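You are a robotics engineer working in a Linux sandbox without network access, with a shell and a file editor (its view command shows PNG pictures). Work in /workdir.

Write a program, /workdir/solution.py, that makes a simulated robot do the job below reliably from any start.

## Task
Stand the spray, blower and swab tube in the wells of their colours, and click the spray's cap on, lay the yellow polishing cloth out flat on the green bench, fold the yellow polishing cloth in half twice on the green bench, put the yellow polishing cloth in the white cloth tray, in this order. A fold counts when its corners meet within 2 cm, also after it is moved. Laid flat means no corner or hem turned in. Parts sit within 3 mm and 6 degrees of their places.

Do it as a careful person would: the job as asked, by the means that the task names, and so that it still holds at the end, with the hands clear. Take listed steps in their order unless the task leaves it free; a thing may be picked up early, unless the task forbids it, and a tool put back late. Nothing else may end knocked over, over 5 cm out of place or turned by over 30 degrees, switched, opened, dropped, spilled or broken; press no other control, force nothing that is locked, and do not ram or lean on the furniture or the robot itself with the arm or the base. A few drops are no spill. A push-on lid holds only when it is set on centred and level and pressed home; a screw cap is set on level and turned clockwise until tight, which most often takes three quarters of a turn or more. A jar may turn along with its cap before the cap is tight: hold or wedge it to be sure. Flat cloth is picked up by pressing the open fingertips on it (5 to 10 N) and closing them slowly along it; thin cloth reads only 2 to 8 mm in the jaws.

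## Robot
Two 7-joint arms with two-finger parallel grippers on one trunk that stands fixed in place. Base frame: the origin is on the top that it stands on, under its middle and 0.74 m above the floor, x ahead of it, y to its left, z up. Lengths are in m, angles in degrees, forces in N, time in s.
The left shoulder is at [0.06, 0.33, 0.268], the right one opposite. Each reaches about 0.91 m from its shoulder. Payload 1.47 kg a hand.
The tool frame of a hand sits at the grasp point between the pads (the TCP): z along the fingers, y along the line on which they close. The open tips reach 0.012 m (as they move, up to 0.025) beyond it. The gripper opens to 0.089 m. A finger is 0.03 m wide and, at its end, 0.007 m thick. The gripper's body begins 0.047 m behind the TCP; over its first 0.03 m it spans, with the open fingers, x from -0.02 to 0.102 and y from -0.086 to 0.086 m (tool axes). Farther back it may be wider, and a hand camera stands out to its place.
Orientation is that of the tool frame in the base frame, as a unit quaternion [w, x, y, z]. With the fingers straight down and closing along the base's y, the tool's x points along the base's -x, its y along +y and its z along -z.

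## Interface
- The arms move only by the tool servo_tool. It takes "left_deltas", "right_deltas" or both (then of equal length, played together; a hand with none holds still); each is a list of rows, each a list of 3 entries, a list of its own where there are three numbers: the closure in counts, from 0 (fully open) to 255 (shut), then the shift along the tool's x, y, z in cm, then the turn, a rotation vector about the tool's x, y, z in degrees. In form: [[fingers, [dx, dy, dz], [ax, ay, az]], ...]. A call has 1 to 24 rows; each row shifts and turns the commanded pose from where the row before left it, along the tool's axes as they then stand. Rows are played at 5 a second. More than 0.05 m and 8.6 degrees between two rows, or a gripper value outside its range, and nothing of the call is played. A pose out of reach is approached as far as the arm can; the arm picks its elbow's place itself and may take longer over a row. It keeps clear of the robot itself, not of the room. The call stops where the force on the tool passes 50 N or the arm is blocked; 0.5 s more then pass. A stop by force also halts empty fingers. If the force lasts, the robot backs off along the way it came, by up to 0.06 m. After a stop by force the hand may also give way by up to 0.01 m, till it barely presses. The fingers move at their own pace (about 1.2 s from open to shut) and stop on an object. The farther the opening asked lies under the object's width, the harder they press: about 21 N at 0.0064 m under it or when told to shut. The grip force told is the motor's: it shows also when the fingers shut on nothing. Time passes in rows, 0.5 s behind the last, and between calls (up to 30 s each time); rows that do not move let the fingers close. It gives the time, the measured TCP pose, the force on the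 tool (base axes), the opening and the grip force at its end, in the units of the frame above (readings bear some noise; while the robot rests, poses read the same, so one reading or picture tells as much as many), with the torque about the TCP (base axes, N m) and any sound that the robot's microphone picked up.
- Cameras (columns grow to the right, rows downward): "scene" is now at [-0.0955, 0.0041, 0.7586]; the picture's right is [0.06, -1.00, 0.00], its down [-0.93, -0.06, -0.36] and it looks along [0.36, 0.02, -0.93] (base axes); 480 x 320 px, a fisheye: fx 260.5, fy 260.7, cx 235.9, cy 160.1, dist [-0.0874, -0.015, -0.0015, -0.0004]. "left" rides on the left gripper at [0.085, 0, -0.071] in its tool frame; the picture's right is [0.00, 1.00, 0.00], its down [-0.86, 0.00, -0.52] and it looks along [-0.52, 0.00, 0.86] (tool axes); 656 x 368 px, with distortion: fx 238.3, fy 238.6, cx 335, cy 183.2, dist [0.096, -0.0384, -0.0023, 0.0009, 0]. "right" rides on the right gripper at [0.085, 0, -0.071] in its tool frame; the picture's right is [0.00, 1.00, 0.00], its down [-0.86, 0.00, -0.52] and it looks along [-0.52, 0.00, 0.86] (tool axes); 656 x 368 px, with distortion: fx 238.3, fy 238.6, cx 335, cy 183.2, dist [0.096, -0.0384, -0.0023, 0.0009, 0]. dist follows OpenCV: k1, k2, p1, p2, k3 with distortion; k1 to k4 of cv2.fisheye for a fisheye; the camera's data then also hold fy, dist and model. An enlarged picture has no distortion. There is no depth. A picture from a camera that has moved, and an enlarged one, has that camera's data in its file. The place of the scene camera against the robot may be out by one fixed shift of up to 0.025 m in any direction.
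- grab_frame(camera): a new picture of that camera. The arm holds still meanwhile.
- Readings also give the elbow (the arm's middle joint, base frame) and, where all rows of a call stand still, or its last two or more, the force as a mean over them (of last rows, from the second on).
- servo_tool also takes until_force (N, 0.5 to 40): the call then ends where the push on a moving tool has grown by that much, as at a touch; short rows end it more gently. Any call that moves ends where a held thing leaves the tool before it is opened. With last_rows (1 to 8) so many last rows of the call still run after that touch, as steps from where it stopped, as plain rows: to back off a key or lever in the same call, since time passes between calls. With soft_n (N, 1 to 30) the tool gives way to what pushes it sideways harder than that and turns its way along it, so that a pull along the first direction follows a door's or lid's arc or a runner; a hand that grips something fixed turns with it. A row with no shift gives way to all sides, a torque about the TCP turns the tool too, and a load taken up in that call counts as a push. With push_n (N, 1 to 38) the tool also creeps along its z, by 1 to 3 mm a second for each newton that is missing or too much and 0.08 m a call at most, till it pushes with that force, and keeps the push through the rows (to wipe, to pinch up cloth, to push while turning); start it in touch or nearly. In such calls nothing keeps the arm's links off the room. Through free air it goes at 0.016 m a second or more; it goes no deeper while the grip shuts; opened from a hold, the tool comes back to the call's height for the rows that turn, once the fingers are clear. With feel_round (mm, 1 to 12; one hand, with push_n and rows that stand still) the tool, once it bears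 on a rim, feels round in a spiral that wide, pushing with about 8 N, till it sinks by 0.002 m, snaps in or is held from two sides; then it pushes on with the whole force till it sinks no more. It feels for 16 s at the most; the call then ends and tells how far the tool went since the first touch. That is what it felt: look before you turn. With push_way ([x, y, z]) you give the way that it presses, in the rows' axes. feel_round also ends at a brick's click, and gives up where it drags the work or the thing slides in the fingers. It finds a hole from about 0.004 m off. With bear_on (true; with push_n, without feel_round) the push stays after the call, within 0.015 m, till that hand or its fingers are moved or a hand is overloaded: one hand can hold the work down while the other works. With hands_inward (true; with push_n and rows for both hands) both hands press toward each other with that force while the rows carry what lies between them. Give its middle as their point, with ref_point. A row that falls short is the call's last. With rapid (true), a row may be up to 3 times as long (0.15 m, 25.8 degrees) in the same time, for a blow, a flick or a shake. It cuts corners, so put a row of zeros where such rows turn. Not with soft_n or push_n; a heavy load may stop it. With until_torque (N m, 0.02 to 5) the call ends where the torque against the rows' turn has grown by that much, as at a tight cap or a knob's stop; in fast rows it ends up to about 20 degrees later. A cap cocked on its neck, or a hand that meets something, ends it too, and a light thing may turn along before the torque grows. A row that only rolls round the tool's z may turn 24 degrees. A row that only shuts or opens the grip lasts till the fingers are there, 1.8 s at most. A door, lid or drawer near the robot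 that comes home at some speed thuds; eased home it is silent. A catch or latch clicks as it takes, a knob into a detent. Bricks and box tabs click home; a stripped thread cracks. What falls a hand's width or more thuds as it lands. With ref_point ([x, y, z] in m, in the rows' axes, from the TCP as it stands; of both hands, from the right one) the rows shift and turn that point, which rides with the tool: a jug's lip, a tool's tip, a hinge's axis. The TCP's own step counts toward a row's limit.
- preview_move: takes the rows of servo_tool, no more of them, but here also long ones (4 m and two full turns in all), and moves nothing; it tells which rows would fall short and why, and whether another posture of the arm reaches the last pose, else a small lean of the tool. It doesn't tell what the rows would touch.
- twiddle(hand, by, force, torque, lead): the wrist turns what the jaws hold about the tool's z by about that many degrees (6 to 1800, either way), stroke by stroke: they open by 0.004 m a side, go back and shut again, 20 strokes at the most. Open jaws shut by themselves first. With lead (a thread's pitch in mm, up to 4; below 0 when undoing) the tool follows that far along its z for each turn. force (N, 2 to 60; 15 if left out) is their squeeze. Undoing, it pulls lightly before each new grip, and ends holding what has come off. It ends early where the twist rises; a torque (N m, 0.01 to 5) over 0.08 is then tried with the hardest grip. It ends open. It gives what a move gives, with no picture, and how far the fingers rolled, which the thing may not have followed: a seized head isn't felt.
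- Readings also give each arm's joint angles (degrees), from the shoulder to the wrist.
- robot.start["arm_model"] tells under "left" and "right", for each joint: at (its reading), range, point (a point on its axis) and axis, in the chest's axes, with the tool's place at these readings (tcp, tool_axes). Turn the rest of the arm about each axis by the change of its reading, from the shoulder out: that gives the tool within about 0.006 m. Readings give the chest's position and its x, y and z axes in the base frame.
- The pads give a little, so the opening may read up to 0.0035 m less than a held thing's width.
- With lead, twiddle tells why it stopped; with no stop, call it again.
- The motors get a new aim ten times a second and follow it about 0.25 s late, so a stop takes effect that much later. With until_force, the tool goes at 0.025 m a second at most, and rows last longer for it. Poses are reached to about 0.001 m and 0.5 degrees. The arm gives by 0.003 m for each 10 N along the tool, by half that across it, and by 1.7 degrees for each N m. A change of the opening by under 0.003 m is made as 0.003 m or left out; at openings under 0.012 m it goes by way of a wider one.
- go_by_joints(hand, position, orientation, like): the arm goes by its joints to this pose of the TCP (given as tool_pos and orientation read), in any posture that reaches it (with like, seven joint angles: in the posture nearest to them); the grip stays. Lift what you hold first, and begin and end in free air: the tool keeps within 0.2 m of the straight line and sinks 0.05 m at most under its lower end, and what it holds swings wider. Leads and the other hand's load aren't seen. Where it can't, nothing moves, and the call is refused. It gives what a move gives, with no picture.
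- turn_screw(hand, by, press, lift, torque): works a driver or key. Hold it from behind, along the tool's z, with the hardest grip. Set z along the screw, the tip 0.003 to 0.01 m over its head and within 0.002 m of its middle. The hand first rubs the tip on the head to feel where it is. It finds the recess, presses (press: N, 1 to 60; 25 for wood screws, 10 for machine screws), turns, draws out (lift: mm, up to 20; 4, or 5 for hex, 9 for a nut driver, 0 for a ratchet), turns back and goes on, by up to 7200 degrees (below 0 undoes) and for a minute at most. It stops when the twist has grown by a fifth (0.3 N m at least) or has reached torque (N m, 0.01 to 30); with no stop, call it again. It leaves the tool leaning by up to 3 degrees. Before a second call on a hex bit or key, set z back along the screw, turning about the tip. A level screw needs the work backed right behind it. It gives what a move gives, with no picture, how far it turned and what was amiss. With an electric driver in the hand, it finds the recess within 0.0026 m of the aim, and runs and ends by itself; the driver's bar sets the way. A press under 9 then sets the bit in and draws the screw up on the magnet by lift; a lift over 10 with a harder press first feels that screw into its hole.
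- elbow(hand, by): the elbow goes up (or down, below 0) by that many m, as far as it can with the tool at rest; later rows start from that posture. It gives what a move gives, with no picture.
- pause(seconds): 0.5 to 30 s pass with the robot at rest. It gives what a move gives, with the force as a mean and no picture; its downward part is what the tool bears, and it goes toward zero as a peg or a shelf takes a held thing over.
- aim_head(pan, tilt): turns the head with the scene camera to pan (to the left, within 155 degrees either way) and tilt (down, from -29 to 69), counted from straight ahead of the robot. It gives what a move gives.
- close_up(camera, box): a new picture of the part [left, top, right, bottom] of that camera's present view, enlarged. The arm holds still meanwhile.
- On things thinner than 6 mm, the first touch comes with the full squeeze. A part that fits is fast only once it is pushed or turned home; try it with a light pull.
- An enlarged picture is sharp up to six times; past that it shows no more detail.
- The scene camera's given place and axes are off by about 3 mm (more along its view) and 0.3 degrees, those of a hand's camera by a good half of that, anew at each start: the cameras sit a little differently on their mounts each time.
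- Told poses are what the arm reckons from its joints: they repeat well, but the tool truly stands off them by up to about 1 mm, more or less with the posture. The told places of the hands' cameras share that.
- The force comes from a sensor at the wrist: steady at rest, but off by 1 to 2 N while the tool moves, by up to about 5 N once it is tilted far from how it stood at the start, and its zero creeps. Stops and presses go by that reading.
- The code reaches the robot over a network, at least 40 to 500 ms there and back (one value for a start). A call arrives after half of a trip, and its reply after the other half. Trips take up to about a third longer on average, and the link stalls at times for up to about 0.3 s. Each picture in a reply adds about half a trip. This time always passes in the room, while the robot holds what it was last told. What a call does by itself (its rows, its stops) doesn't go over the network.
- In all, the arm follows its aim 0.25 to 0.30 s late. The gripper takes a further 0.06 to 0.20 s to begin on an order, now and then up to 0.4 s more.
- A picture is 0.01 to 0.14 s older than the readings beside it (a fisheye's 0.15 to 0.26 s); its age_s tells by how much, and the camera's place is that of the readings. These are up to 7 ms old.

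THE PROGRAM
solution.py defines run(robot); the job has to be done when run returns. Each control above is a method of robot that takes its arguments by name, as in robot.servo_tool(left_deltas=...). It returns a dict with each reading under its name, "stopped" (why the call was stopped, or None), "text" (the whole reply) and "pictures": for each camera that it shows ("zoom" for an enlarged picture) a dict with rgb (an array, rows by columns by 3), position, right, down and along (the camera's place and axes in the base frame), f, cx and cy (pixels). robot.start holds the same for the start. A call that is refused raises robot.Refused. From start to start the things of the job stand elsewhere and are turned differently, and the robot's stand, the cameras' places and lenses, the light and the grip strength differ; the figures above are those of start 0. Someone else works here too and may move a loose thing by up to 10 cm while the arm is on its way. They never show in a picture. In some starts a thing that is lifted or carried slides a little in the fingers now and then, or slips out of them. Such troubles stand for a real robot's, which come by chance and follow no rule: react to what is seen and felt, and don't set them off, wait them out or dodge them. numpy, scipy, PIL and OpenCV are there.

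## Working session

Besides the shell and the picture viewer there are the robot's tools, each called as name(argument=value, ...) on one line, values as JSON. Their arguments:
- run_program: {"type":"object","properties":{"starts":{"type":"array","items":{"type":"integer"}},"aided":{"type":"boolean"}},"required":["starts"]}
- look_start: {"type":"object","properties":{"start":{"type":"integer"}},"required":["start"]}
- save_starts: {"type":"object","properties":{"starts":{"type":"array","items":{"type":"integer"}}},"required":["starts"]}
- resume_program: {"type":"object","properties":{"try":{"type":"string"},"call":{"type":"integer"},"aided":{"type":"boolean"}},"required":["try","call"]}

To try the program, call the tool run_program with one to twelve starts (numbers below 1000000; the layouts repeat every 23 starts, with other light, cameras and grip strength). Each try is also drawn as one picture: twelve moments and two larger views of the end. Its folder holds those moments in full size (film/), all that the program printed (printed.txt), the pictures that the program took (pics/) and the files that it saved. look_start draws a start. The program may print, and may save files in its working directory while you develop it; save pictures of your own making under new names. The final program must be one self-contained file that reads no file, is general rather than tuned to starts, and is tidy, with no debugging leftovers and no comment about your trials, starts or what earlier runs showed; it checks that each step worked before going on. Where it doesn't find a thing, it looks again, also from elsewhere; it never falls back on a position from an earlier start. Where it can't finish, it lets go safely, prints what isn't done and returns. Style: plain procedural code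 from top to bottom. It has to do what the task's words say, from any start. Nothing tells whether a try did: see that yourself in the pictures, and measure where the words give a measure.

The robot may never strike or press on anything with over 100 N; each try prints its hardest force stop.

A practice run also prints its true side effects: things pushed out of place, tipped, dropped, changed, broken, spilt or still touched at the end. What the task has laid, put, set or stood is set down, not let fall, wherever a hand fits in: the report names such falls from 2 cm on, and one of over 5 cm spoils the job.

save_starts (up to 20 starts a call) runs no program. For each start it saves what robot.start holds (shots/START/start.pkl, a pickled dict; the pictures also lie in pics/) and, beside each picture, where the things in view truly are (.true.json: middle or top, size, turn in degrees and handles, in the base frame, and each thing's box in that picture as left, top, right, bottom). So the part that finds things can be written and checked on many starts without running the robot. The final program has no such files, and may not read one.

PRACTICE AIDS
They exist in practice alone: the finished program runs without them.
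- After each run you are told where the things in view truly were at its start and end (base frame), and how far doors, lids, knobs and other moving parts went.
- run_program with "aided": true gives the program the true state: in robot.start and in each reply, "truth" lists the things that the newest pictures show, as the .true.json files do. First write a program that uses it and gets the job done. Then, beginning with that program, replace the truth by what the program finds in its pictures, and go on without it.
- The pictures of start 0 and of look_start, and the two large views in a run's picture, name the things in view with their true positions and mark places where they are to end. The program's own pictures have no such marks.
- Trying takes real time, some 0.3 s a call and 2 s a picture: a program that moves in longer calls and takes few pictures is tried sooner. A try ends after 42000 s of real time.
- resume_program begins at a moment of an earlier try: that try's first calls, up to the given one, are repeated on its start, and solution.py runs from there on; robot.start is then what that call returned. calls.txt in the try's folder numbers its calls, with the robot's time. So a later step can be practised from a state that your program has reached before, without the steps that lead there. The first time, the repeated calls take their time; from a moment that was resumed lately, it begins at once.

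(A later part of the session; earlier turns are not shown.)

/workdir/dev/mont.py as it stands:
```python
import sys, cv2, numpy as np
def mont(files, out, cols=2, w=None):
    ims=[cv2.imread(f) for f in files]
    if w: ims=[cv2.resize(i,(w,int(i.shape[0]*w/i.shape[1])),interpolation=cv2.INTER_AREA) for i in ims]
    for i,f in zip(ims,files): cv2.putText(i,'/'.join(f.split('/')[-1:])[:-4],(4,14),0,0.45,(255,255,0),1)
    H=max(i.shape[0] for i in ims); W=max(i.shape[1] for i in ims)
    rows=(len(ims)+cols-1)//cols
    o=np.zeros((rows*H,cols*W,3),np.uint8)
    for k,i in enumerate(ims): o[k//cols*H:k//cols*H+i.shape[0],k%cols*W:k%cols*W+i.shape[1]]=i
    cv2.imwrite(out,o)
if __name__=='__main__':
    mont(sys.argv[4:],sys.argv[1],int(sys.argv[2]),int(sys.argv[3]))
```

run_program(starts=[0,1,2,3,4,5,6,7,8,9,10,11], aided=true)

```text
start 0: the program ran to its end; ended at 9 s after 8 calls; force stops 0; side effects: none; picture: runs/006_start0/film.png
truly, at the start (base frame, m): cleaner spray middle [0.187, -0.299, 0.055], turned -18.0 degrees; dust blower middle [0.369, -0.332, 0.063], turned -144.0 degrees; swab tube middle [0.44, -0.323, 0.045], turned -63.0 degrees; spray cap middle [0.25, -0.308, 0.015], turned 83.0 degrees; yellow polishing cloth middle [0.266, 0.229, 0.017], its own corners [[0.305, 0.191, 0.001], [0.375, 0.208, 0.018], [0.203, 0.335, 0.002], [0.173, 0.137, 0.001]], 25% lying open; green bench top [0.21, 0.05, 0.0], turned 90.0 degrees; white cloth tray top [0.43, -0.17, 0.004], turned 90.0 degrees; white cloth tray middle [0.43, -0.17, 0.013], turned 90.0 degrees
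truly, at the end (base frame, m): cleaner spray middle [0.187, -0.299, 0.055], turned -18.0 degrees; dust blower middle [0.369, -0.332, 0.063], turned -144.0 degrees; swab tube middle [0.44, -0.323, 0.045], turned -63.0 degrees; spray cap middle [0.25, -0.308, 0.015], turned 83.0 degrees; yellow polishing cloth middle [0.266, 0.229, 0.017], its own corners [[0.305, 0.191, 0.001], [0.375, 0.208, 0.018], [0.203, 0.335, 0.002], [0.173, 0.137, 0.001]], 25% lying open; green bench top [0.21, 0.05, 0.0], turned 90.0 degrees; white cloth tray top [0.43, -0.17, 0.004], turned 90.0 degrees; red test lead middle [0.258, 0.66, 0.003]; white cloth tray middle [0.43, -0.17, 0.013], turned 90.0 degrees; red plug middle [0.131, 0.634, 0.006], turned 90.0 degrees
left [26.5, 4.3, 10.7, 96.8, -0.8, 78.9, -142.7] right [-58.2, -22.3, 45.5, 125.9, 16.6, 71.0, 159.5]
#1 park t=4.0 real=3 right [0.4203, -0.4703, 0.3004] F [0.2, 0.2, -0.2] w 0.0888 0.2 J [-23.3, -17.9, 1.7, 123.2, 0.7, 74.7, -1.9]
#2 park t=7.6 real=5 left [0.4199, 0.4707, 0.2998] F [0.0, 0.1, -0.4] w 0.0888 0.1 J [-20.4, -17.9, -0.8, 123.4, -0.4, 74.6, -0.9]

start 1: the program ran to its end; ended at 10 s after 8 calls; force stops 0; side effects: none; picture: runs/006_start1/film.png
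truly, at the start (base frame, m): cleaner spray middle [0.275, -0.362, 0.055], turned 29.0 degrees; dust blower middle [0.118, -0.224, 0.063], turned -90.0 degrees; swab tube middle [0.587, -0.326, 0.045], turned -157.0 degrees; spray cap middle [0.51, -0.358, 0.015], turned -42.0 degrees; yellow polishing cloth middle [0.262, 0.199, 0.02], its own corners [[0.325, 0.157, 0.001], [0.372, 0.218, 0.014], [0.195, 0.275, 0.001], [0.24, 0.071, 0.003]], 23% lying open; green bench top [0.21, 0.05, 0.0], turned 90.0 degrees; white cloth tray top [0.43, -0.17, 0.004], turned 90.0 degrees; white cloth tray middle [0.43, -0.17, 0.013], turned 90.0 degrees
truly, at the end (base frame, m): cleaner spray middle [0.275, -0.362, 0.055], turned 29.0 degrees; dust blower middle [0.118, -0.224, 0.063], turned -90.0 degrees; swab tube middle [0.587, -0.326, 0.045], turned -157.0 degrees; spray cap middle [0.51, -0.358, 0.015], turned -42.0 degrees; yellow polishing cloth middle [0.262, 0.199, 0.02], its own corners [[0.325, 0.157, 0.001], [0.372, 0.218, 0.014], [0.195, 0.275, 0.001], [0.24, 0.071, 0.003]], 23% lying open; green bench top [0.21, 0.05, 0.0], turned 90.0 degrees; white cloth tray top [0.43, -0.17, 0.004], turned 90.0 degrees; red test lead middle [0.258, 0.66, 0.003]; white cloth tray middle [0.43, -0.17, 0.013], turned 90.0 degrees; red plug middle [0.131, 0.634, 0.006], turned 90.0 degrees
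left [28.4, -2.8, 2.9, 113.9, 0.1, 68.9, -148.8] right [86.3, -48.6, -49.1, 116.1, -35.0, 98.6, -137.0]
#1 park t=3.5 real=2 right [0.4195, -0.4703, 0.2992] F [0.0, 0.8, 0.0] w 0.0888 0.1 J [-20.9, -17.8, -0.2, 123.2, -0.2, 74.8, -1.0]
#2 park t=7.3 real=5 left [0.4196, 0.4704, 0.3003] F [-0.1, 0.1, 0.0] w 0.0888 0.1 J [-18.9, -18.1, -2.0, 123.4, -0.8, 74.6, -0.6]

start 2: the program ran to its end; ended at 8 s after 8 calls; force stops 0; side effects: none; picture: runs/006_start2/film.png
truly, at the start (base frame, m): cleaner spray middle [0.204, -0.392, 0.055], turned -100.0 degrees; dust blower middle [0.295, -0.39, 0.063], turned 153.0 degrees; swab tube middle [0.532, -0.383, 0.045], turned 157.0 degrees; spray cap middle [0.069, -0.17, 0.015], turned -158.0 degrees; yellow polishing cloth middle [0.242, 0.122, 0.019], its own corners [[0.308, 0.08, 0.001], [0.344, 0.151, 0.007], [0.171, 0.181, 0.011], [0.197, 0.02, 0.001]], 20% lying open; green bench top [0.21, 0.0, 0.0], turned 90.0 degrees; white cloth tray top [0.43, -0.22, 0.004], turned 90.0 degrees; white cloth tray middle [0.43, -0.22, 0.013], turned 90.0 degrees
truly, at the end (base frame, m): cleaner spray middle [0.204, -0.392, 0.055], turned -100.0 degrees; dust blower middle [0.295, -0.39, 0.063], turned 153.0 degrees; swab tube middle [0.532, -0.383, 0.045], turned 157.0 degrees; spray cap middle [0.069, -0.17, 0.015], turned -158.0 degrees; yellow polishing cloth middle [0.242, 0.122, 0.019], its own corners [[0.308, 0.08, 0.001], [0.344, 0.151, 0.007], [0.171, 0.181, 0.011], [0.197, 0.02, 0.001]], 20% lying open; green bench top [0.21, 0.0, 0.0], turned 90.0 degrees; white cloth tray top [0.43, -0.22, 0.004], turned 90.0 degrees; red test lead middle [0.258, 0.61, 0.003]; white cloth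 tray middle [0.43, -0.22, 0.013], turned 90.0 degrees; red plug middle [0.131, 0.584, 0.006], turned 90.0 degrees; yellow test lead middle [0.258, 0.726, 0.003]; red plug middle [0.131, 0.636, 0.006], turned 90.0 degrees
left [35.3, 14.7, 8.3, 98.9, -2.3, 66.5, -135.8] right [-62.9, -15.0, -2.3, 112.6, -0.6, 82.4, 115.0]
#1 park t=3.1 real=2 right [0.4201, -0.4693, 0.2999] F [-0.1, 0.1, -0.1] w 0.0889 0.1 J [-23.2, -17.9, 1.8, 123.3, 0.6, 74.8, -1.6]
#2 park t=6.5 real=4 left [0.4192, 0.47, 0.3002] F [0.1, 0.0, -0.1] w 0.0889 0.0 J [-20.6, -18.2, -0.6, 123.6, -0.2, 74.5, -1.0]

start 3: the program ran to its end; ended at 10 s after 8 calls; force stops 0; side effects: none; picture: runs/006_start3/film.png
truly, at the start (base frame, m): cleaner spray middle [0.374, -0.37, 0.055], turned 68.0 degrees; dust blower middle [0.547, -0.373, 0.063], turned 29.0 degrees; swab tube middle [0.453, -0.38, 0.045], turned 74.0 degrees; spray cap middle [0.191, -0.333, 0.015], turned 112.0 degrees; yellow polishing cloth middle [0.308, 0.209, 0.018], its own corners [[0.354, 0.169, 0.001], [0.425, 0.195, 0.016], [0.244, 0.293, 0.001], [0.226, 0.107, 0.001]], 25% lying open; green bench top [0.21, 0.0, 0.0], turned 90.0 degrees; white cloth tray top [0.43, -0.22, 0.004], turned 90.0 degrees; white cloth tray middle [0.43, -0.22, 0.013], turned 90.0 degrees
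truly, at the end (base frame, m): cleaner spray middle [0.374, -0.37, 0.055], turned 68.0 degrees; dust blower middle [0.547, -0.373, 0.063], turned 29.0 degrees; swab tube middle [0.453, -0.38, 0.045], turned 74.0 degrees; spray cap middle [0.191, -0.333, 0.015], turned 112.0 degrees; yellow polishing cloth middle [0.308, 0.209, 0.018], its own corners [[0.354, 0.169, 0.001], [0.425, 0.195, 0.016], [0.244, 0.293, 0.001], [0.226, 0.107, 0.001]], 25% lying open; green bench top [0.21, 0.0, 0.0], turned 90.0 degrees; white cloth tray top [0.43, -0.22, 0.004], turned 90.0 degrees; red test lead middle [0.258, 0.61, 0.003]; white cloth tray middle [0.43, -0.22, 0.013], turned 90.0 degrees; red plug middle [0.131, 0.584, 0.006], turned 90.0 degrees; yellow test lead middle [0.258, 0.726, 0.003]; red plug middle [0.131, 0.636, 0.006], turned 90.0 degrees
left [27.8, 7.7, 11.7, 99.7, -1.6, 72.8, -140.1] right [-56.6, -39.0, 35.6, 127.3, 21.6, 86.3, 151.0]
#1 park t=3.8 real=3 right [0.4196, -0.4703, 0.2997] F [0.0, -0.1, 0.0] w 0.089 0.0 J [-21.3, -18.1, 0.0, 123.5, 0.1, 74.5, -1.4]
#2 park t=7.4 real=5 left [0.4193, 0.4703, 0.3] F [-0.3, 0.1, 0.0] w 0.089 0.0 J [-20.8, -18.1, -0.3, 123.4, -0.3, 74.7, -1.0]

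start 4: the program ran to its end; ended at 9 s after 8 calls; force stops 0; side effects: none; picture: runs/006_start4/film.png
truly, at the start (base frame, m): cleaner spray middle [0.206, -0.367, 0.055], turned 13.0 degrees; dust blower middle [0.444, -0.379, 0.063], turned -36.0 degrees; swab tube middle [0.188, -0.285, 0.045], turned -39.0 degrees; spray cap middle [0.548, -0.372, 0.015], turned 70.0 degrees; yellow polishing cloth middle [0.316, 0.126, 0.017], its own corners [[0.398, 0.088, 0.001], [0.425, 0.158, 0.005], [0.233, 0.17, 0.002], [0.275, 0.018, 0.001]], 26% lying open; green bench top [0.21, 0.0, 0.0], turned 90.0 degrees; white cloth tray top [0.43, -0.22, 0.004], turned 90.0 degrees; white cloth tray middle [0.43, -0.22, 0.013], turned 90.0 degrees
truly, at the end (base frame, m): cleaner spray middle [0.206, -0.367, 0.055], turned 13.0 degrees; dust blower middle [0.444, -0.379, 0.063], turned -36.0 degrees; swab tube middle [0.188, -0.285, 0.045], turned -39.0 degrees; spray cap middle [0.548, -0.372, 0.015], turned 70.0 degrees; yellow polishing cloth middle [0.316, 0.126, 0.017], its own corners [[0.398, 0.088, 0.001], [0.425, 0.158, 0.005], [0.233, 0.17, 0.002], [0.275, 0.018, 0.001]], 26% lying open; green bench top [0.21, 0.0, 0.0], turned 90.0 degrees; white cloth tray top [0.43, -0.22, 0.004], turned 90.0 degrees; red test lead middle [0.258, 0.61, 0.003]; white cloth tray middle [0.43, -0.22, 0.013], turned 90.0 degrees; red plug middle [0.131, 0.584, 0.006], turned 90.0 degrees; yellow test lead middle [0.258, 0.726, 0.003]; red plug middle [0.131, 0.636, 0.006], turned 90.0 degrees
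left [31.6, 11.5, 10.8, 82.5, -2.2, 86.2, -137.7] right [-74.3, -21.3, 48.7, 124.8, 16.9, 70.4, 146.6]
#1 park t=3.7 real=2 right [0.4195, -0.4695, 0.2995] F [0.0, 0.0, 0.0] w 0.0888 0.1 J [-21.7, -18.2, 0.5, 123.7, 0.0, 74.4, -1.1]
#2 park t=7.2 real=5 left [0.4194, 0.4702, 0.3003] F [-0.1, -0.2, 0.1] w 0.0888 0.1 J [-19.9, -18.0, -1.3, 123.3, -0.3, 74.8, -1.0]

start 5: the program ran to its end; ended at 10 s after 8 calls; force stops 0; side effects: none; picture: runs/006_start5/film.png
truly, at the start (base frame, m): cleaner spray middle [0.353, -0.315, 0.055], turned 83.0 degrees; dust blower middle [0.189, -0.307, 0.063], turned 161.0 degrees; swab tube middle [0.276, -0.327, 0.045], turned -108.0 degrees; spray cap middle [0.097, -0.135, 0.015], turned -118.0 degrees; yellow polishing cloth middle [0.328, 0.218, 0.021], its own corners [[0.364, 0.17, 0.001], [0.43, 0.197, 0.02], [0.275, 0.28, 0.003], [0.276, 0.119, 0.001]], 22% lying open; green bench top [0.21, 0.05, 0.0], turned 90.0 degrees; white cloth tray top [0.43, -0.17, 0.004], turned 90.0 degrees; white cloth tray middle [0.43, -0.17, 0.013], turned 90.0 degrees
truly, at the end (base frame, m): cleaner spray middle [0.353, -0.315, 0.055], turned 83.0 degrees; dust blower middle [0.189, -0.307, 0.063], turned 161.0 degrees; swab tube middle [0.276, -0.327, 0.045], turned -108.0 degrees; spray cap middle [0.097, -0.135, 0.015], turned -118.0 degrees; yellow polishing cloth middle [0.328, 0.218, 0.021], its own corners [[0.364, 0.17, 0.001], [0.43, 0.197, 0.02], [0.275, 0.28, 0.003], [0.276, 0.119, 0.001]], 22% lying open; green bench top [0.21, 0.05, 0.0], turned 90.0 degrees; white cloth tray top [0.43, -0.17, 0.004], turned 90.0 degrees; red test lead middle [0.258, 0.66, 0.003]; white cloth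 tray middle [0.43, -0.17, 0.013], turned 90.0 degrees; red plug middle [0.131, 0.634, 0.006], turned 90.0 degrees
left [44.8, -17.0, -8.0, 123.5, -2.4, 73.3, -142.1] right [73.6, -41.8, -41.2, 123.9, -26.1, 90.1, -139.6]
#1 park t=3.5 real=2 right [0.4201, -0.4699, 0.2997] F [-0.2, 0.2, 0.2] w 0.0887 0.0 J [-20.9, -17.8, -0.3, 123.2, -0.1, 74.8, -1.0]
#2 park t=7.2 real=5 left [0.4201, 0.4704, 0.2999] F [0.0, -0.3, -0.2] w 0.0887 0.1 J [-19.1, -17.9, -1.9, 123.2, -0.6, 74.8, -0.5]

start 6: the program ran to its end; ended at 12 s after 8 calls; force stops 0; side effects: none; picture: runs/006_start6/film.png
truly, at the start (base frame, m): dust blower middle [0.415, -0.375, 0.063], turned 36.0 degrees; swab tube middle [0.543, -0.376, 0.045], turned 139.0 degrees; spray cap middle [0.154, -0.214, 0.015], turned -44.0 degrees; yellow polishing cloth middle [0.298, 0.138, 0.019], its own corners [[0.346, 0.118, 0.001], [0.392, 0.181, 0.006], [0.191, 0.151, 0.003], [0.254, 0.013, 0.001]], 25% lying open; green bench top [0.21, 0.0, 0.0], turned 90.0 degrees; white cloth tray top [0.43, -0.22, 0.004], turned 90.0 degrees; white cloth tray middle [0.43, -0.22, 0.013], turned 90.0 degrees
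truly, at the end (base frame, m): cleaner spray middle [0.263, -0.387, 0.055], turned 149.0 degrees; dust blower middle [0.415, -0.375, 0.063], turned 36.0 degrees; swab tube middle [0.543, -0.376, 0.045], turned 139.0 degrees; spray cap middle [0.154, -0.214, 0.015], turned -44.0 degrees; yellow polishing cloth middle [0.298, 0.138, 0.019], its own corners [[0.346, 0.118, 0.001], [0.392, 0.181, 0.006], [0.191, 0.151, 0.003], [0.254, 0.013, 0.001]], 25% lying open; green bench top [0.21, 0.0, 0.0], turned 90.0 degrees; white cloth tray top [0.43, -0.22, 0.004], turned 90.0 degrees; red test lead middle [0.258, 0.61, 0.003]; white cloth tray middle [0.43, -0.22, 0.013], turned 90.0 degrees; red plug middle [0.131, 0.584, 0.006], turned 90.0 degrees; yellow test lead middle [0.258, 0.726, 0.003]; red plug middle [0.131, 0.636, 0.006], turned 90.0 degrees
left [24.1, 7.7, 15.8, 98.3, -2.2, 74.4, -139.7] right [-68.6, -19.7, 42.8, 112.3, 13.4, 82.6, 150.7]
#1 park t=3.9 real=2 right [0.42, -0.4703, 0.3001] F [0.0, -0.1, 0.3] w 0.0887 0.0 J [-21.9, -17.9, 0.6, 123.2, 0.2, 74.8, -1.6]
#2 park t=7.7 real=5 left [0.42, 0.4697, 0.2994] F [0.0, 0.0, 0.1] w 0.0887 0.0 J [-19.2, -17.9, -1.8, 123.4, -0.5, 74.6, -0.7]

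start 7: the program ran to its end; ended at 12 s after 8 calls; force stops 0; side effects: none; picture: runs/006_start7/film.png
truly, at the start (base frame, m): cleaner spray middle [0.221, -0.389, 0.055], turned -165.0 degrees; dust blower middle [0.318, -0.434, 0.063], turned 100.0 degrees; swab tube middle [0.41, -0.426, 0.045], turned -177.0 degrees; spray cap middle [0.473, -0.419, 0.015], turned -123.0 degrees; yellow polishing cloth middle [0.186, 0.088, 0.017], its own corners [[0.227, 0.046, 0.001], [0.296, 0.068, 0.018], [0.121, 0.181, 0.002], [0.093, -0.009, 0.001]], 26% lying open; green bench top [0.16, -0.05, 0.0], turned 90.0 degrees; white cloth tray top [0.38, -0.27, 0.004], turned 90.0 degrees; white cloth tray middle [0.38, -0.27, 0.013], turned 90.0 degrees
truly, at the end (base frame, m): cleaner spray middle [0.221, -0.389, 0.055], turned -165.0 degrees; dust blower middle [0.318, -0.434, 0.063], turned 100.0 degrees; swab tube middle [0.41, -0.426, 0.045], turned -177.0 degrees; spray cap middle [0.473, -0.419, 0.015], turned -123.0 degrees; yellow polishing cloth middle [0.186, 0.088, 0.017], its own corners [[0.227, 0.046, 0.001], [0.296, 0.068, 0.018], [0.121, 0.181, 0.002], [0.093, -0.009, 0.001]], 26% lying open; green bench top [0.16, -0.05, 0.0], turned 90.0 degrees; white cloth tray top [0.38, -0.27, 0.004], turned 90.0 degrees; white cloth tray middle [0.38, -0.27, 0.013], turned 90.0 degrees; red test lead middle [0.208, 0.56, 0.003]; yellow test lead middle [0.208, 0.676, 0.003]; red plug middle [0.081, 0.534, 0.006], turned 90.0 degrees
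left [35.6, 16.2, 9.2, 96.9, -2.8, 67.1, -134.4] right [-58.4, -24.7, 20.8, 121.2, 8.6, 82.1, 139.5]
#1 park t=3.7 real=2 right [0.4201, -0.4701, 0.2994] F [-0.3, -0.2, -0.2] w 0.0889 0.0 J [-21.9, -17.8, 0.5, 123.2, 0.3, 74.8, -1.3]
#2 park t=7.4 real=5 left [0.4194, 0.4705, 0.2998] F [-0.2, 0.1, 0.4] w 0.0889 0.1 J [-20.0, -17.9, -1.1, 123.3, -0.4, 74.8, -0.9]

start 8: the program ran to its end; ended at 11 s after 8 calls; force stops 0; side effects: none; picture: runs/006_start8/film.png
truly, at the start (base frame, m): cleaner spray middle [0.206, -0.312, 0.055], turned 63.0 degrees; dust blower middle [0.328, -0.324, 0.063], turned -52.0 degrees; swab tube middle [0.465, -0.325, 0.045], turned -62.0 degrees; spray cap middle [0.138, -0.251, 0.015], turned 120.0 degrees; yellow polishing cloth middle [0.368, 0.213, 0.02], its own corners [[0.439, 0.17, 0.001], [0.473, 0.241, 0.009], [0.273, 0.253, 0.001], [0.362, 0.115, 0.001]], 23% lying open; green bench top [0.21, 0.05, 0.0], turned 90.0 degrees; white cloth tray top [0.43, -0.17, 0.004], turned 90.0 degrees; white cloth tray middle [0.43, -0.17, 0.013], turned 90.0 degrees
truly, at the end (base frame, m): cleaner spray middle [0.206, -0.312, 0.055], turned 63.0 degrees; dust blower middle [0.328, -0.324, 0.063], turned -52.0 degrees; swab tube middle [0.465, -0.325, 0.045], turned -62.0 degrees; spray cap middle [0.138, -0.251, 0.015], turned 120.0 degrees; yellow polishing cloth middle [0.368, 0.213, 0.02], its own corners [[0.439, 0.17, 0.001], [0.473, 0.241, 0.009], [0.273, 0.253, 0.001], [0.362, 0.115, 0.001]], 23% lying open; green bench top [0.21, 0.05, 0.0], turned 90.0 degrees; white cloth tray top [0.43, -0.17, 0.004], turned 90.0 degrees; red test lead middle [0.258, 0.66, 0.003]; white cloth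 tray middle [0.43, -0.17, 0.013], turned 90.0 degrees; red plug middle [0.131, 0.634, 0.006], turned 90.0 degrees
left [48.4, -15.4, -10.4, 122.7, -2.9, 72.5, -140.8] right [-59.0, -35.9, 46.5, 127.1, 25.4, 80.3, 156.9]
#1 park t=3.9 real=3 right [0.4197, -0.4705, 0.3] F [-0.2, 0.1, 0.1] w 0.0888 0.2 J [-22.1, -18.0, 0.6, 123.3, 0.4, 74.6, -1.5]
#2 park t=7.6 real=5 left [0.4199, 0.4703, 0.3] F [-0.1, -0.2, 0.2] w 0.0888 0.0 J [-20.0, -17.8, -1.1, 123.2, -0.5, 74.9, -0.9]

start 9: the program ran to its end; ended at 9 s after 8 calls; force stops 0; side effects: none; picture: runs/006_start9/film.png
truly, at the start (base frame, m): cleaner spray middle [0.203, -0.342, 0.055], turned -89.0 degrees; dust blower middle [0.344, -0.393, 0.063], turned -61.0 degrees; swab tube middle [0.261, -0.39, 0.045], turned -66.0 degrees; spray cap middle [0.014, -0.199, 0.015], turned 40.0 degrees; yellow polishing cloth middle [0.216, 0.13, 0.019], its own corners [[0.243, 0.078, 0.001], [0.318, 0.108, 0.011], [0.146, 0.215, 0.003], [0.12, 0.033, 0.001]], 24% lying open; green bench top [0.16, 0.0, 0.0], turned 90.0 degrees; white cloth tray top [0.38, -0.22, 0.004], turned 90.0 degrees; white cloth tray middle [0.38, -0.22, 0.013], turned 90.0 degrees; door lever middle [-0.272, -0.611, 0.281], turned to -0.0 degrees (shut 0.0, open 40.0); door middle [-0.272, -0.9, 0.259], turned to 0.0 degrees (shut 0.0, open 100.0)
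truly, at the end (base frame, m): cleaner spray middle [0.203, -0.342, 0.055], turned -89.0 degrees; dust blower middle [0.344, -0.393, 0.063], turned -61.0 degrees; swab tube middle [0.261, -0.39, 0.045], turned -66.0 degrees; spray cap middle [0.014, -0.199, 0.015], turned 40.0 degrees; yellow polishing cloth middle [0.216, 0.13, 0.019], its own corners [[0.243, 0.078, 0.001], [0.318, 0.108, 0.011], [0.146, 0.215, 0.003], [0.12, 0.033, 0.001]], 24% lying open; green bench top [0.16, 0.0, 0.0], turned 90.0 degrees; white cloth tray top [0.38, -0.22, 0.004], turned 90.0 degrees; white cloth tray middle [0.38, -0.22, 0.013], turned 90.0 degrees; red test lead middle [0.208, 0.61, 0.003]; yellow test lead middle [0.208, 0.726, 0.003]
truly, parts that move: door lever turns from 0 (shut) to 40 (open) degrees: -0 at the start, -0 to -0 on the way, -0 at the end; door turns from 0 (shut) to 100 (open) degrees: 0 at the start, 0 to 0 on the way, 0 at the end
left [43.1, 2.3, 4.7, 101.9, -0.1, 75.9, -132.2] right [-86.8, -15.1, -0.7, 122.4, -0.2, 72.6, 92.7]
#1 park t=2.6 real=2 right [0.4206, -0.4698, 0.3002] F [0.1, -0.2, -0.1] w 0.0888 0.1 J [-21.3, -17.8, 0.2, 123.1, -0.3, 74.8, -1.1]
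#2 park t=6.2 real=4 left [0.4195, 0.4702, 0.3002] F [0.0, 0.3, 0.5] w 0.0888 0.2 J [-20.0, -18.1, -1.2, 123.4, -0.3, 74.6, -0.8]

start 10: the program ran to its end; ended at 9 s after 8 calls; force stops 0; side effects: none; picture: runs/006_start10/film.png
truly, at the start (base frame, m): cleaner spray middle [0.314, -0.363, 0.055], turned -36.0 degrees; dust blower middle [0.551, -0.38, 0.063], turned -41.0 degrees; swab tube middle [0.482, -0.378, 0.045], turned -113.0 degrees; spray cap middle [0.38, -0.385, 0.015], turned -95.0 degrees; yellow polishing cloth middle [0.341, 0.171, 0.017], its own corners [[0.399, 0.141, 0.001], [0.453, 0.197, 0.004], [0.281, 0.252, 0.001], [0.294, 0.036, 0.002]], 26% lying open; green bench top [0.21, 0.0, 0.0], turned 90.0 degrees; white cloth tray top [0.43, -0.22, 0.004], turned 90.0 degrees; white cloth tray middle [0.43, -0.22, 0.013], turned 90.0 degrees
truly, at the end (base frame, m): cleaner spray middle [0.314, -0.363, 0.055], turned -36.0 degrees; dust blower middle [0.551, -0.38, 0.063], turned -41.0 degrees; swab tube middle [0.482, -0.378, 0.045], turned -113.0 degrees; spray cap middle [0.38, -0.385, 0.015], turned -95.0 degrees; yellow polishing cloth middle [0.341, 0.171, 0.017], its own corners [[0.399, 0.141, 0.001], [0.453, 0.197, 0.004], [0.281, 0.252, 0.001], [0.294, 0.036, 0.002]], 26% lying open; green bench top [0.21, 0.0, 0.0], turned 90.0 degrees; white cloth tray top [0.43, -0.22, 0.004], turned 90.0 degrees; red test lead middle [0.258, 0.61, 0.003]; white cloth tray middle [0.43, -0.22, 0.013], turned 90.0 degrees; red plug middle [0.131, 0.584, 0.006], turned 90.0 degrees; yellow test lead middle [0.258, 0.726, 0.003]; red plug middle [0.131, 0.636, 0.006], turned 90.0 degrees
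left [25.5, 9.8, 16.1, 84.9, -2.7, 85.7, -138.4] right [-54.1, -36.0, 41.3, 135.4, 23.8, 74.5, 154.6]
#1 park t=3.8 real=2 right [0.4198, -0.4703, 0.2996] F [0.1, 0.1, 0.2] w 0.0888 0.1 J [-21.6, -18.0, 0.3, 123.4, 0.0, 74.5, -1.4]
#2 park t=7.3 real=4 left [0.4193, 0.4702, 0.2991] F [0.4, 0.2, 0.0] w 0.0888 0.1 J [-18.6, -18.2, -2.3, 123.6, -0.7, 74.4, -0.6]

start 11: the program ran to its end; ended at 9 s after 8 calls; force stops 0; side effects: none; picture: runs/006_start11/film.png
truly, at the start (base frame, m): cleaner spray middle [0.148, -0.198, 0.055], turned -83.0 degrees; dust blower middle [0.388, -0.385, 0.063], turned 18.0 degrees; swab tube middle [0.521, -0.367, 0.045], turned -135.0 degrees; spray cap middle [0.249, -0.336, 0.015], turned 31.0 degrees; yellow polishing cloth middle [0.281, 0.202, 0.02], its own corners [[0.322, 0.179, 0.001], [0.372, 0.235, 0.018], [0.233, 0.18, 0.024], [0.256, 0.075, 0.001]], 21% lying open; green bench top [0.21, 0.0, 0.0], turned 90.0 degrees; white cloth tray top [0.43, -0.22, 0.004], turned 90.0 degrees; white cloth tray middle [0.43, -0.22, 0.013], turned 90.0 degrees
truly, at the end (base frame, m): cleaner spray middle [0.148, -0.198, 0.055], turned -83.0 degrees; dust blower middle [0.388, -0.385, 0.063], turned 18.0 degrees; swab tube middle [0.521, -0.367, 0.045], turned -135.0 degrees; spray cap middle [0.249, -0.336, 0.015], turned 31.0 degrees; yellow polishing cloth middle [0.281, 0.202, 0.02], its own corners [[0.322, 0.179, 0.001], [0.372, 0.235, 0.018], [0.233, 0.18, 0.024], [0.256, 0.075, 0.001]], 21% lying open; green bench top [0.21, 0.0, 0.0], turned 90.0 degrees; white cloth tray top [0.43, -0.22, 0.004], turned 90.0 degrees; red test lead middle [0.258, 0.61, 0.003]; white cloth tray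 middle [0.43, -0.22, 0.013], turned 90.0 degrees; red plug middle [0.131, 0.584, 0.006], turned 90.0 degrees; yellow test lead middle [0.258, 0.726, 0.003]; red plug middle [0.131, 0.636, 0.006], turned 90.0 degrees
left [27.8, 5.6, 10.3, 96.1, -1.0, 78.3, -141.7] right [-58.4, -31.2, 40.3, 132.7, 20.5, 73.1, 151.4]
#1 park t=3.8 real=2 right [0.4201, -0.4703, 0.2998] F [-0.1, -0.2, 0.2] w 0.0888 0.1 J [-21.9, -18.2, 0.5, 123.6, 0.2, 74.3, -1.6]
#2 park t=7.4 real=4 left [0.4202, 0.4704, 0.2997] F [0.1, 0.2, 0.6] w 0.0888 0.0 J [-19.8, -18.0, -1.3, 123.4, -0.4, 74.6, -0.8]
```

```bash
cd /workdir; ls runs; for d in runs/0*_start*; do [ -f $d/out.pkl ] && { echo $d; cut -c1-200 $d/printed.txt; ls -l --time-style=full-iso $d/film.png; }; done
```

```text
002_start1
004_start0
005_start0
006_start0
006_start1
006_start10
006_start11
006_start2
006_start3
006_start4
006_start5
006_start6
006_start7
006_start8
006_start9
runs/006_start0
left [26.5, 4.3, 10.7, 96.8, -0.8, 78.9, -142.7] right [-58.2, -22.3, 45.5, 125.9, 16.6, 71.0, 159.5]
#1 park t=4.0 real=3 right [0.4203, -0.4703, 0.3004] F [0.2, 0.2, -0.2] w 0.0888 0.2 J [-23.3, -17.9, 1.7, 123.2, 0.7, 74.7, -1.9]
#2 park t=7.6 real=5 left [0.4199, 0.4707, 0.2998] F [0.0, 0.1, -0.4] w 0.0888 0.1 J [-20.4, -17.9, -0.8, 123.4, -0.4, 74.6, -0.9]
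-rw-r--r-- 1 agent agent 1024984 1970-01-01 00:00:00.000000000 +0000 runs/006_start0/film.png
runs/006_start1
left [28.4, -2.8, 2.9, 113.9, 0.1, 68.9, -148.8] right [86.3, -48.6, -49.1, 116.1, -35.0, 98.6, -137.0]
#1 park t=3.5 real=2 right [0.4195, -0.4703, 0.2992] F [0.0, 0.8, 0.0] w 0.0888 0.1 J [-20.9, -17.8, -0.2, 123.2, -0.2, 74.8, -1.0]
#2 park t=7.3 real=5 left [0.4196, 0.4704, 0.3003] F [-0.1, 0.1, 0.0] w 0.0888 0.1 J [-18.9, -18.1, -2.0, 123.4, -0.8, 74.6, -0.6]
-rw-r--r-- 1 agent agent 1051849 1970-01-01 00:00:00.000000000 +0000 runs/006_start1/film.png
runs/006_start10
left [25.5, 9.8, 16.1, 84.9, -2.7, 85.7, -138.4] right [-54.1, -36.0, 41.3, 135.4, 23.8, 74.5, 154.6]
#1 park t=3.8 real=2 right [0.4198, -0.4703, 0.2996] F [0.1, 0.1, 0.2] w 0.0888 0.1 J [-21.6, -18.0, 0.3, 123.4, 0.0, 74.5, -1.4]
#2 park t=7.3 real=4 left [0.4193, 0.4702, 0.2991] F [0.4, 0.2, 0.0] w 0.0888 0.1 J [-18.6, -18.2, -2.3, 123.6, -0.7, 74.4, -0.6]
-rw-r--r-- 1 agent agent 1010726 1970-01-01 00:00:00.000000000 +0000 runs/006_start10/film.png
runs/006_start11
left [27.8, 5.6, 10.3, 96.1, -1.0, 78.3, -141.7] right [-58.4, -31.2, 40.3, 132.7, 20.5, 73.1, 151.4]
#1 park t=3.8 real=2 right [0.4201, -0.4703, 0.2998] F [-0.1, -0.2, 0.2] w 0.0888 0.1 J [-21.9, -18.2, 0.5, 123.6, 0.2, 74.3, -1.6]
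#2 park t=7.4 real=4 left [0.4202, 0.4704, 0.2997] F [0.1, 0.2, 0.6] w 0.0888 0.0 J [-19.8, -18.0, -1.3, 123.4, -0.4, 74.6, -0.8]
-rw-r--r-- 1 agent agent 1038511 1970-01-01 00:00:00.000000000 +0000 runs/006_start11/film.png
runs/006_start2
left [35.3, 14.7, 8.3, 98.9, -2.3, 66.5, -135.8] right [-62.9, -15.0, -2.3, 112.6, -0.6, 82.4, 115.0]
#1 park t=3.1 real=2 right [0.4201, -0.4693, 0.2999] F [-0.1, 0.1, -0.1] w 0.0889 0.1 J [-23.2, -17.9, 1.8, 123.3, 0.6, 74.8, -1.6]
#2 park t=6.5 real=4 left [0.4192, 0.47, 0.3002] F [0.1, 0.0, -0.1] w 0.0889 0.0 J [-20.6, -18.2, -0.6, 123.6, -0.2, 74.5, -1.0]
-rw-r--r-- 1 agent agent 1036838 1970-01-01 00:00:00.000000000 +0000 runs/006_start2/film.png
runs/006_start3
left [27.8, 7.7, 11.7, 99.7, -1.6, 72.8, -140.1] right [-56.6, -39.0, 35.6, 127.3, 21.6, 86.3, 151.0]
#1 park t=3.8 real=3 right [0.4196, -0.4703, 0.2997] F [0.0, -0.1, 0.0] w 0.089 0.0 J [-21.3, -18.1, 0.0, 123.5, 0.1, 74.5, -1.4]
#2 park t=7.4 real=5 left [0.4193, 0.4703, 0.3] F [-0.3, 0.1, 0.0] w 0.089 0.0 J [-20.8, -18.1, -0.3, 123.4, -0.3, 74.7, -1.0]
-rw-r--r-- 1 agent agent 1042346 1970-01-01 00:00:00.000000000 +0000 runs/006_start3/film.png
runs/006_start4
left [31.6, 11.5, 10.8, 82.5, -2.2, 86.2, -137.7] right [-74.3, -21.3, 48.7, 124.8, 16.9, 70.4, 146.6]
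#1 park t=3.7 real=2 right [0.4195, -0.4695, 0.2995] F [0.0, 0.0, 0.0] w 0.0888 0.1 J [-21.7, -18.2, 0.5, 123.7, 0.0, 74.4, -1.1]
#2 park t=7.2 real=5 left [0.4194, 0.4702, 0.3003] F [-0.1, -0.2, 0.1] w 0.0888 0.1 J [-19.9, -18.0, -1.3, 123.3, -0.3, 74.8, -1.0]
-rw-r--r-- 1 agent agent 1049316 1970-01-01 00:00:00.000000000 +0000 runs/006_start4/film.png
runs/006_start5
left [44.8, -17.0, -8.0, 123.5, -2.4, 73.3, -142.1] right [73.6, -41.8, -41.2, 123.9, -26.1, 90.1, -139.6]
#1 park t=3.5 real=2 right [0.4201, -0.4699, 0.2997] F [-0.2, 0.2, 0.2] w 0.0887 0.0 J [-20.9, -17.8, -0.3, 123.2, -0.1, 74.8, -1.0]
#2 park t=7.2 real=5 left [0.4201, 0.4704, 0.2999] F [0.0, -0.3, -0.2] w 0.0887 0.1 J [-19.1, -17.9, -1.9, 123.2, -0.6, 74.8, -0.5]
-rw-r--r-- 1 agent agent 1052234 1970-01-01 00:00:00.000000000 +0000 runs/006_start5/film.png
runs/006_start6
left [24.1, 7.7, 15.8, 98.3, -2.2, 74.4, -139.7] right [-68.6, -19.7, 42.8, 112.3, 13.4, 82.6, 150.7]
#1 park t=3.9 real=2 right [0.42, -0.4703, 0.3001] F [0.0, -0.1, 0.3] w 0.0887 0.0 J [-21.9, -17.9, 0.6, 123.2, 0.2, 74.8, -1.6]
#2 park t=7.7 real=5 left [0.42, 0.4697, 0.2994] F [0.0, 0.0, 0.1] w 0.0887 0.0 J [-19.2, -17.9, -1.8, 123.4, -0.5, 74.6, -0.7]
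-rw-r--r-- 1 agent agent 1047168 1970-01-01 00:00:00.000000000 +0000 runs/006_start6/film.png
runs/006_start7
left [35.6, 16.2, 9.2, 96.9, -2.8, 67.1, -134.4] right [-58.4, -24.7, 20.8, 121.2, 8.6, 82.1, 139.5]
#1 park t=3.7 real=2 right [0.4201, -0.4701, 0.2994] F [-0.3, -0.2, -0.2] w 0.0889 0.0 J [-21.9, -17.8, 0.5, 123.2, 0.3, 74.8, -1.3]
#2 park t=7.4 real=5 left [0.4194, 0.4705, 0.2998] F [-0.2, 0.1, 0.4] w 0.0889 0.1 J [-20.0, -17.9, -1.1, 123.3, -0.4, 74.8, -0.9]
-rw-r--r-- 1 agent agent 1047023 1970-01-01 00:00:00.000000000 +0000 runs/006_start7/film.png
runs/006_start8
left [48.4, -15.4, -10.4, 122.7, -2.9, 72.5, -140.8] right [-59.0, -35.9, 46.5, 127.1, 25.4, 80.3, 156.9]
#1 park t=3.9 real=3 right [0.4197, -0.4705, 0.3] F [-0.2, 0.1, 0.1] w 0.0888 0.2 J [-22.1, -18.0, 0.6, 123.3, 0.4, 74.6, -1.5]
#2 park t=7.6 real=5 left [0.4199, 0.4703, 0.3] F [-0.1, -0.2, 0.2] w 0.0888 0.0 J [-20.0, -17.8, -1.1, 123.2, -0.5, 74.9, -0.9]
-rw-r--r-- 1 agent agent 1040249 1970-01-01 00:00:00.000000000 +0000 runs/006_start8/film.png
runs/006_start9
left [43.1, 2.3, 4.7, 101.9, -0.1, 75.9, -132.2] right [-86.8, -15.1, -0.7, 122.4, -0.2, 72.6, 92.7]
#1 park t=2.6 real=2 right [0.4206, -0.4698, 0.3002] F [0.1, -0.2, -0.1] w 0.0888 0.1 J [-21.3, -17.8, 0.2, 123.1, -0.3, 74.8, -1.1]
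#2 park t=6.2 real=4 left [0.4195, 0.4702, 0.3002] F [0.0, 0.3, 0.5] w 0.0888 0.2 J [-20.0, -18.1, -1.2, 123.4, -0.3, 74.6, -0.8]
-rw-r--r-- 1 agent agent 1017521 1970-01-01 00:00:00.000000000 +0000 runs/006_start9/film.png
```

```bash
cd /workdir
cat > dev/v1.py <<'E'
import pickle, numpy as np, cv2
ims=[]
def proj(p,X):
    d=np.array(X)-p['position']; z=d@p['along']; return (int(p['cx']+p['f']*(d@p['right'])/z),int(p['cy']+p['f']*(d@p['down'])/z))
for i in range(12):
    o=pickle.load(open(f'runs/006_start{i}/out.pkl','rb'))
    p=o['pics'][1]; im=p['rgb'].copy()
    c=[t for t in o['truth'] if 'own_corners' in t][0]
    for k,X in enumerate(c['own_corners']):
        cv2.circle(im,proj(p,X),3,(255,0,0),-1); cv2.putText(im,str(k),proj(p,X),0,0.6,(255,255,255),1)
    ims.append(cv2.resize(im,(480,432)))
cv2.imwrite('out/m.png',np.vstack([np.hstack(ims[r*4:r*4+4]) for r in range(3)])[:,:,::-1])
E
python3 dev/v1.py
```

```text
(no output)
```

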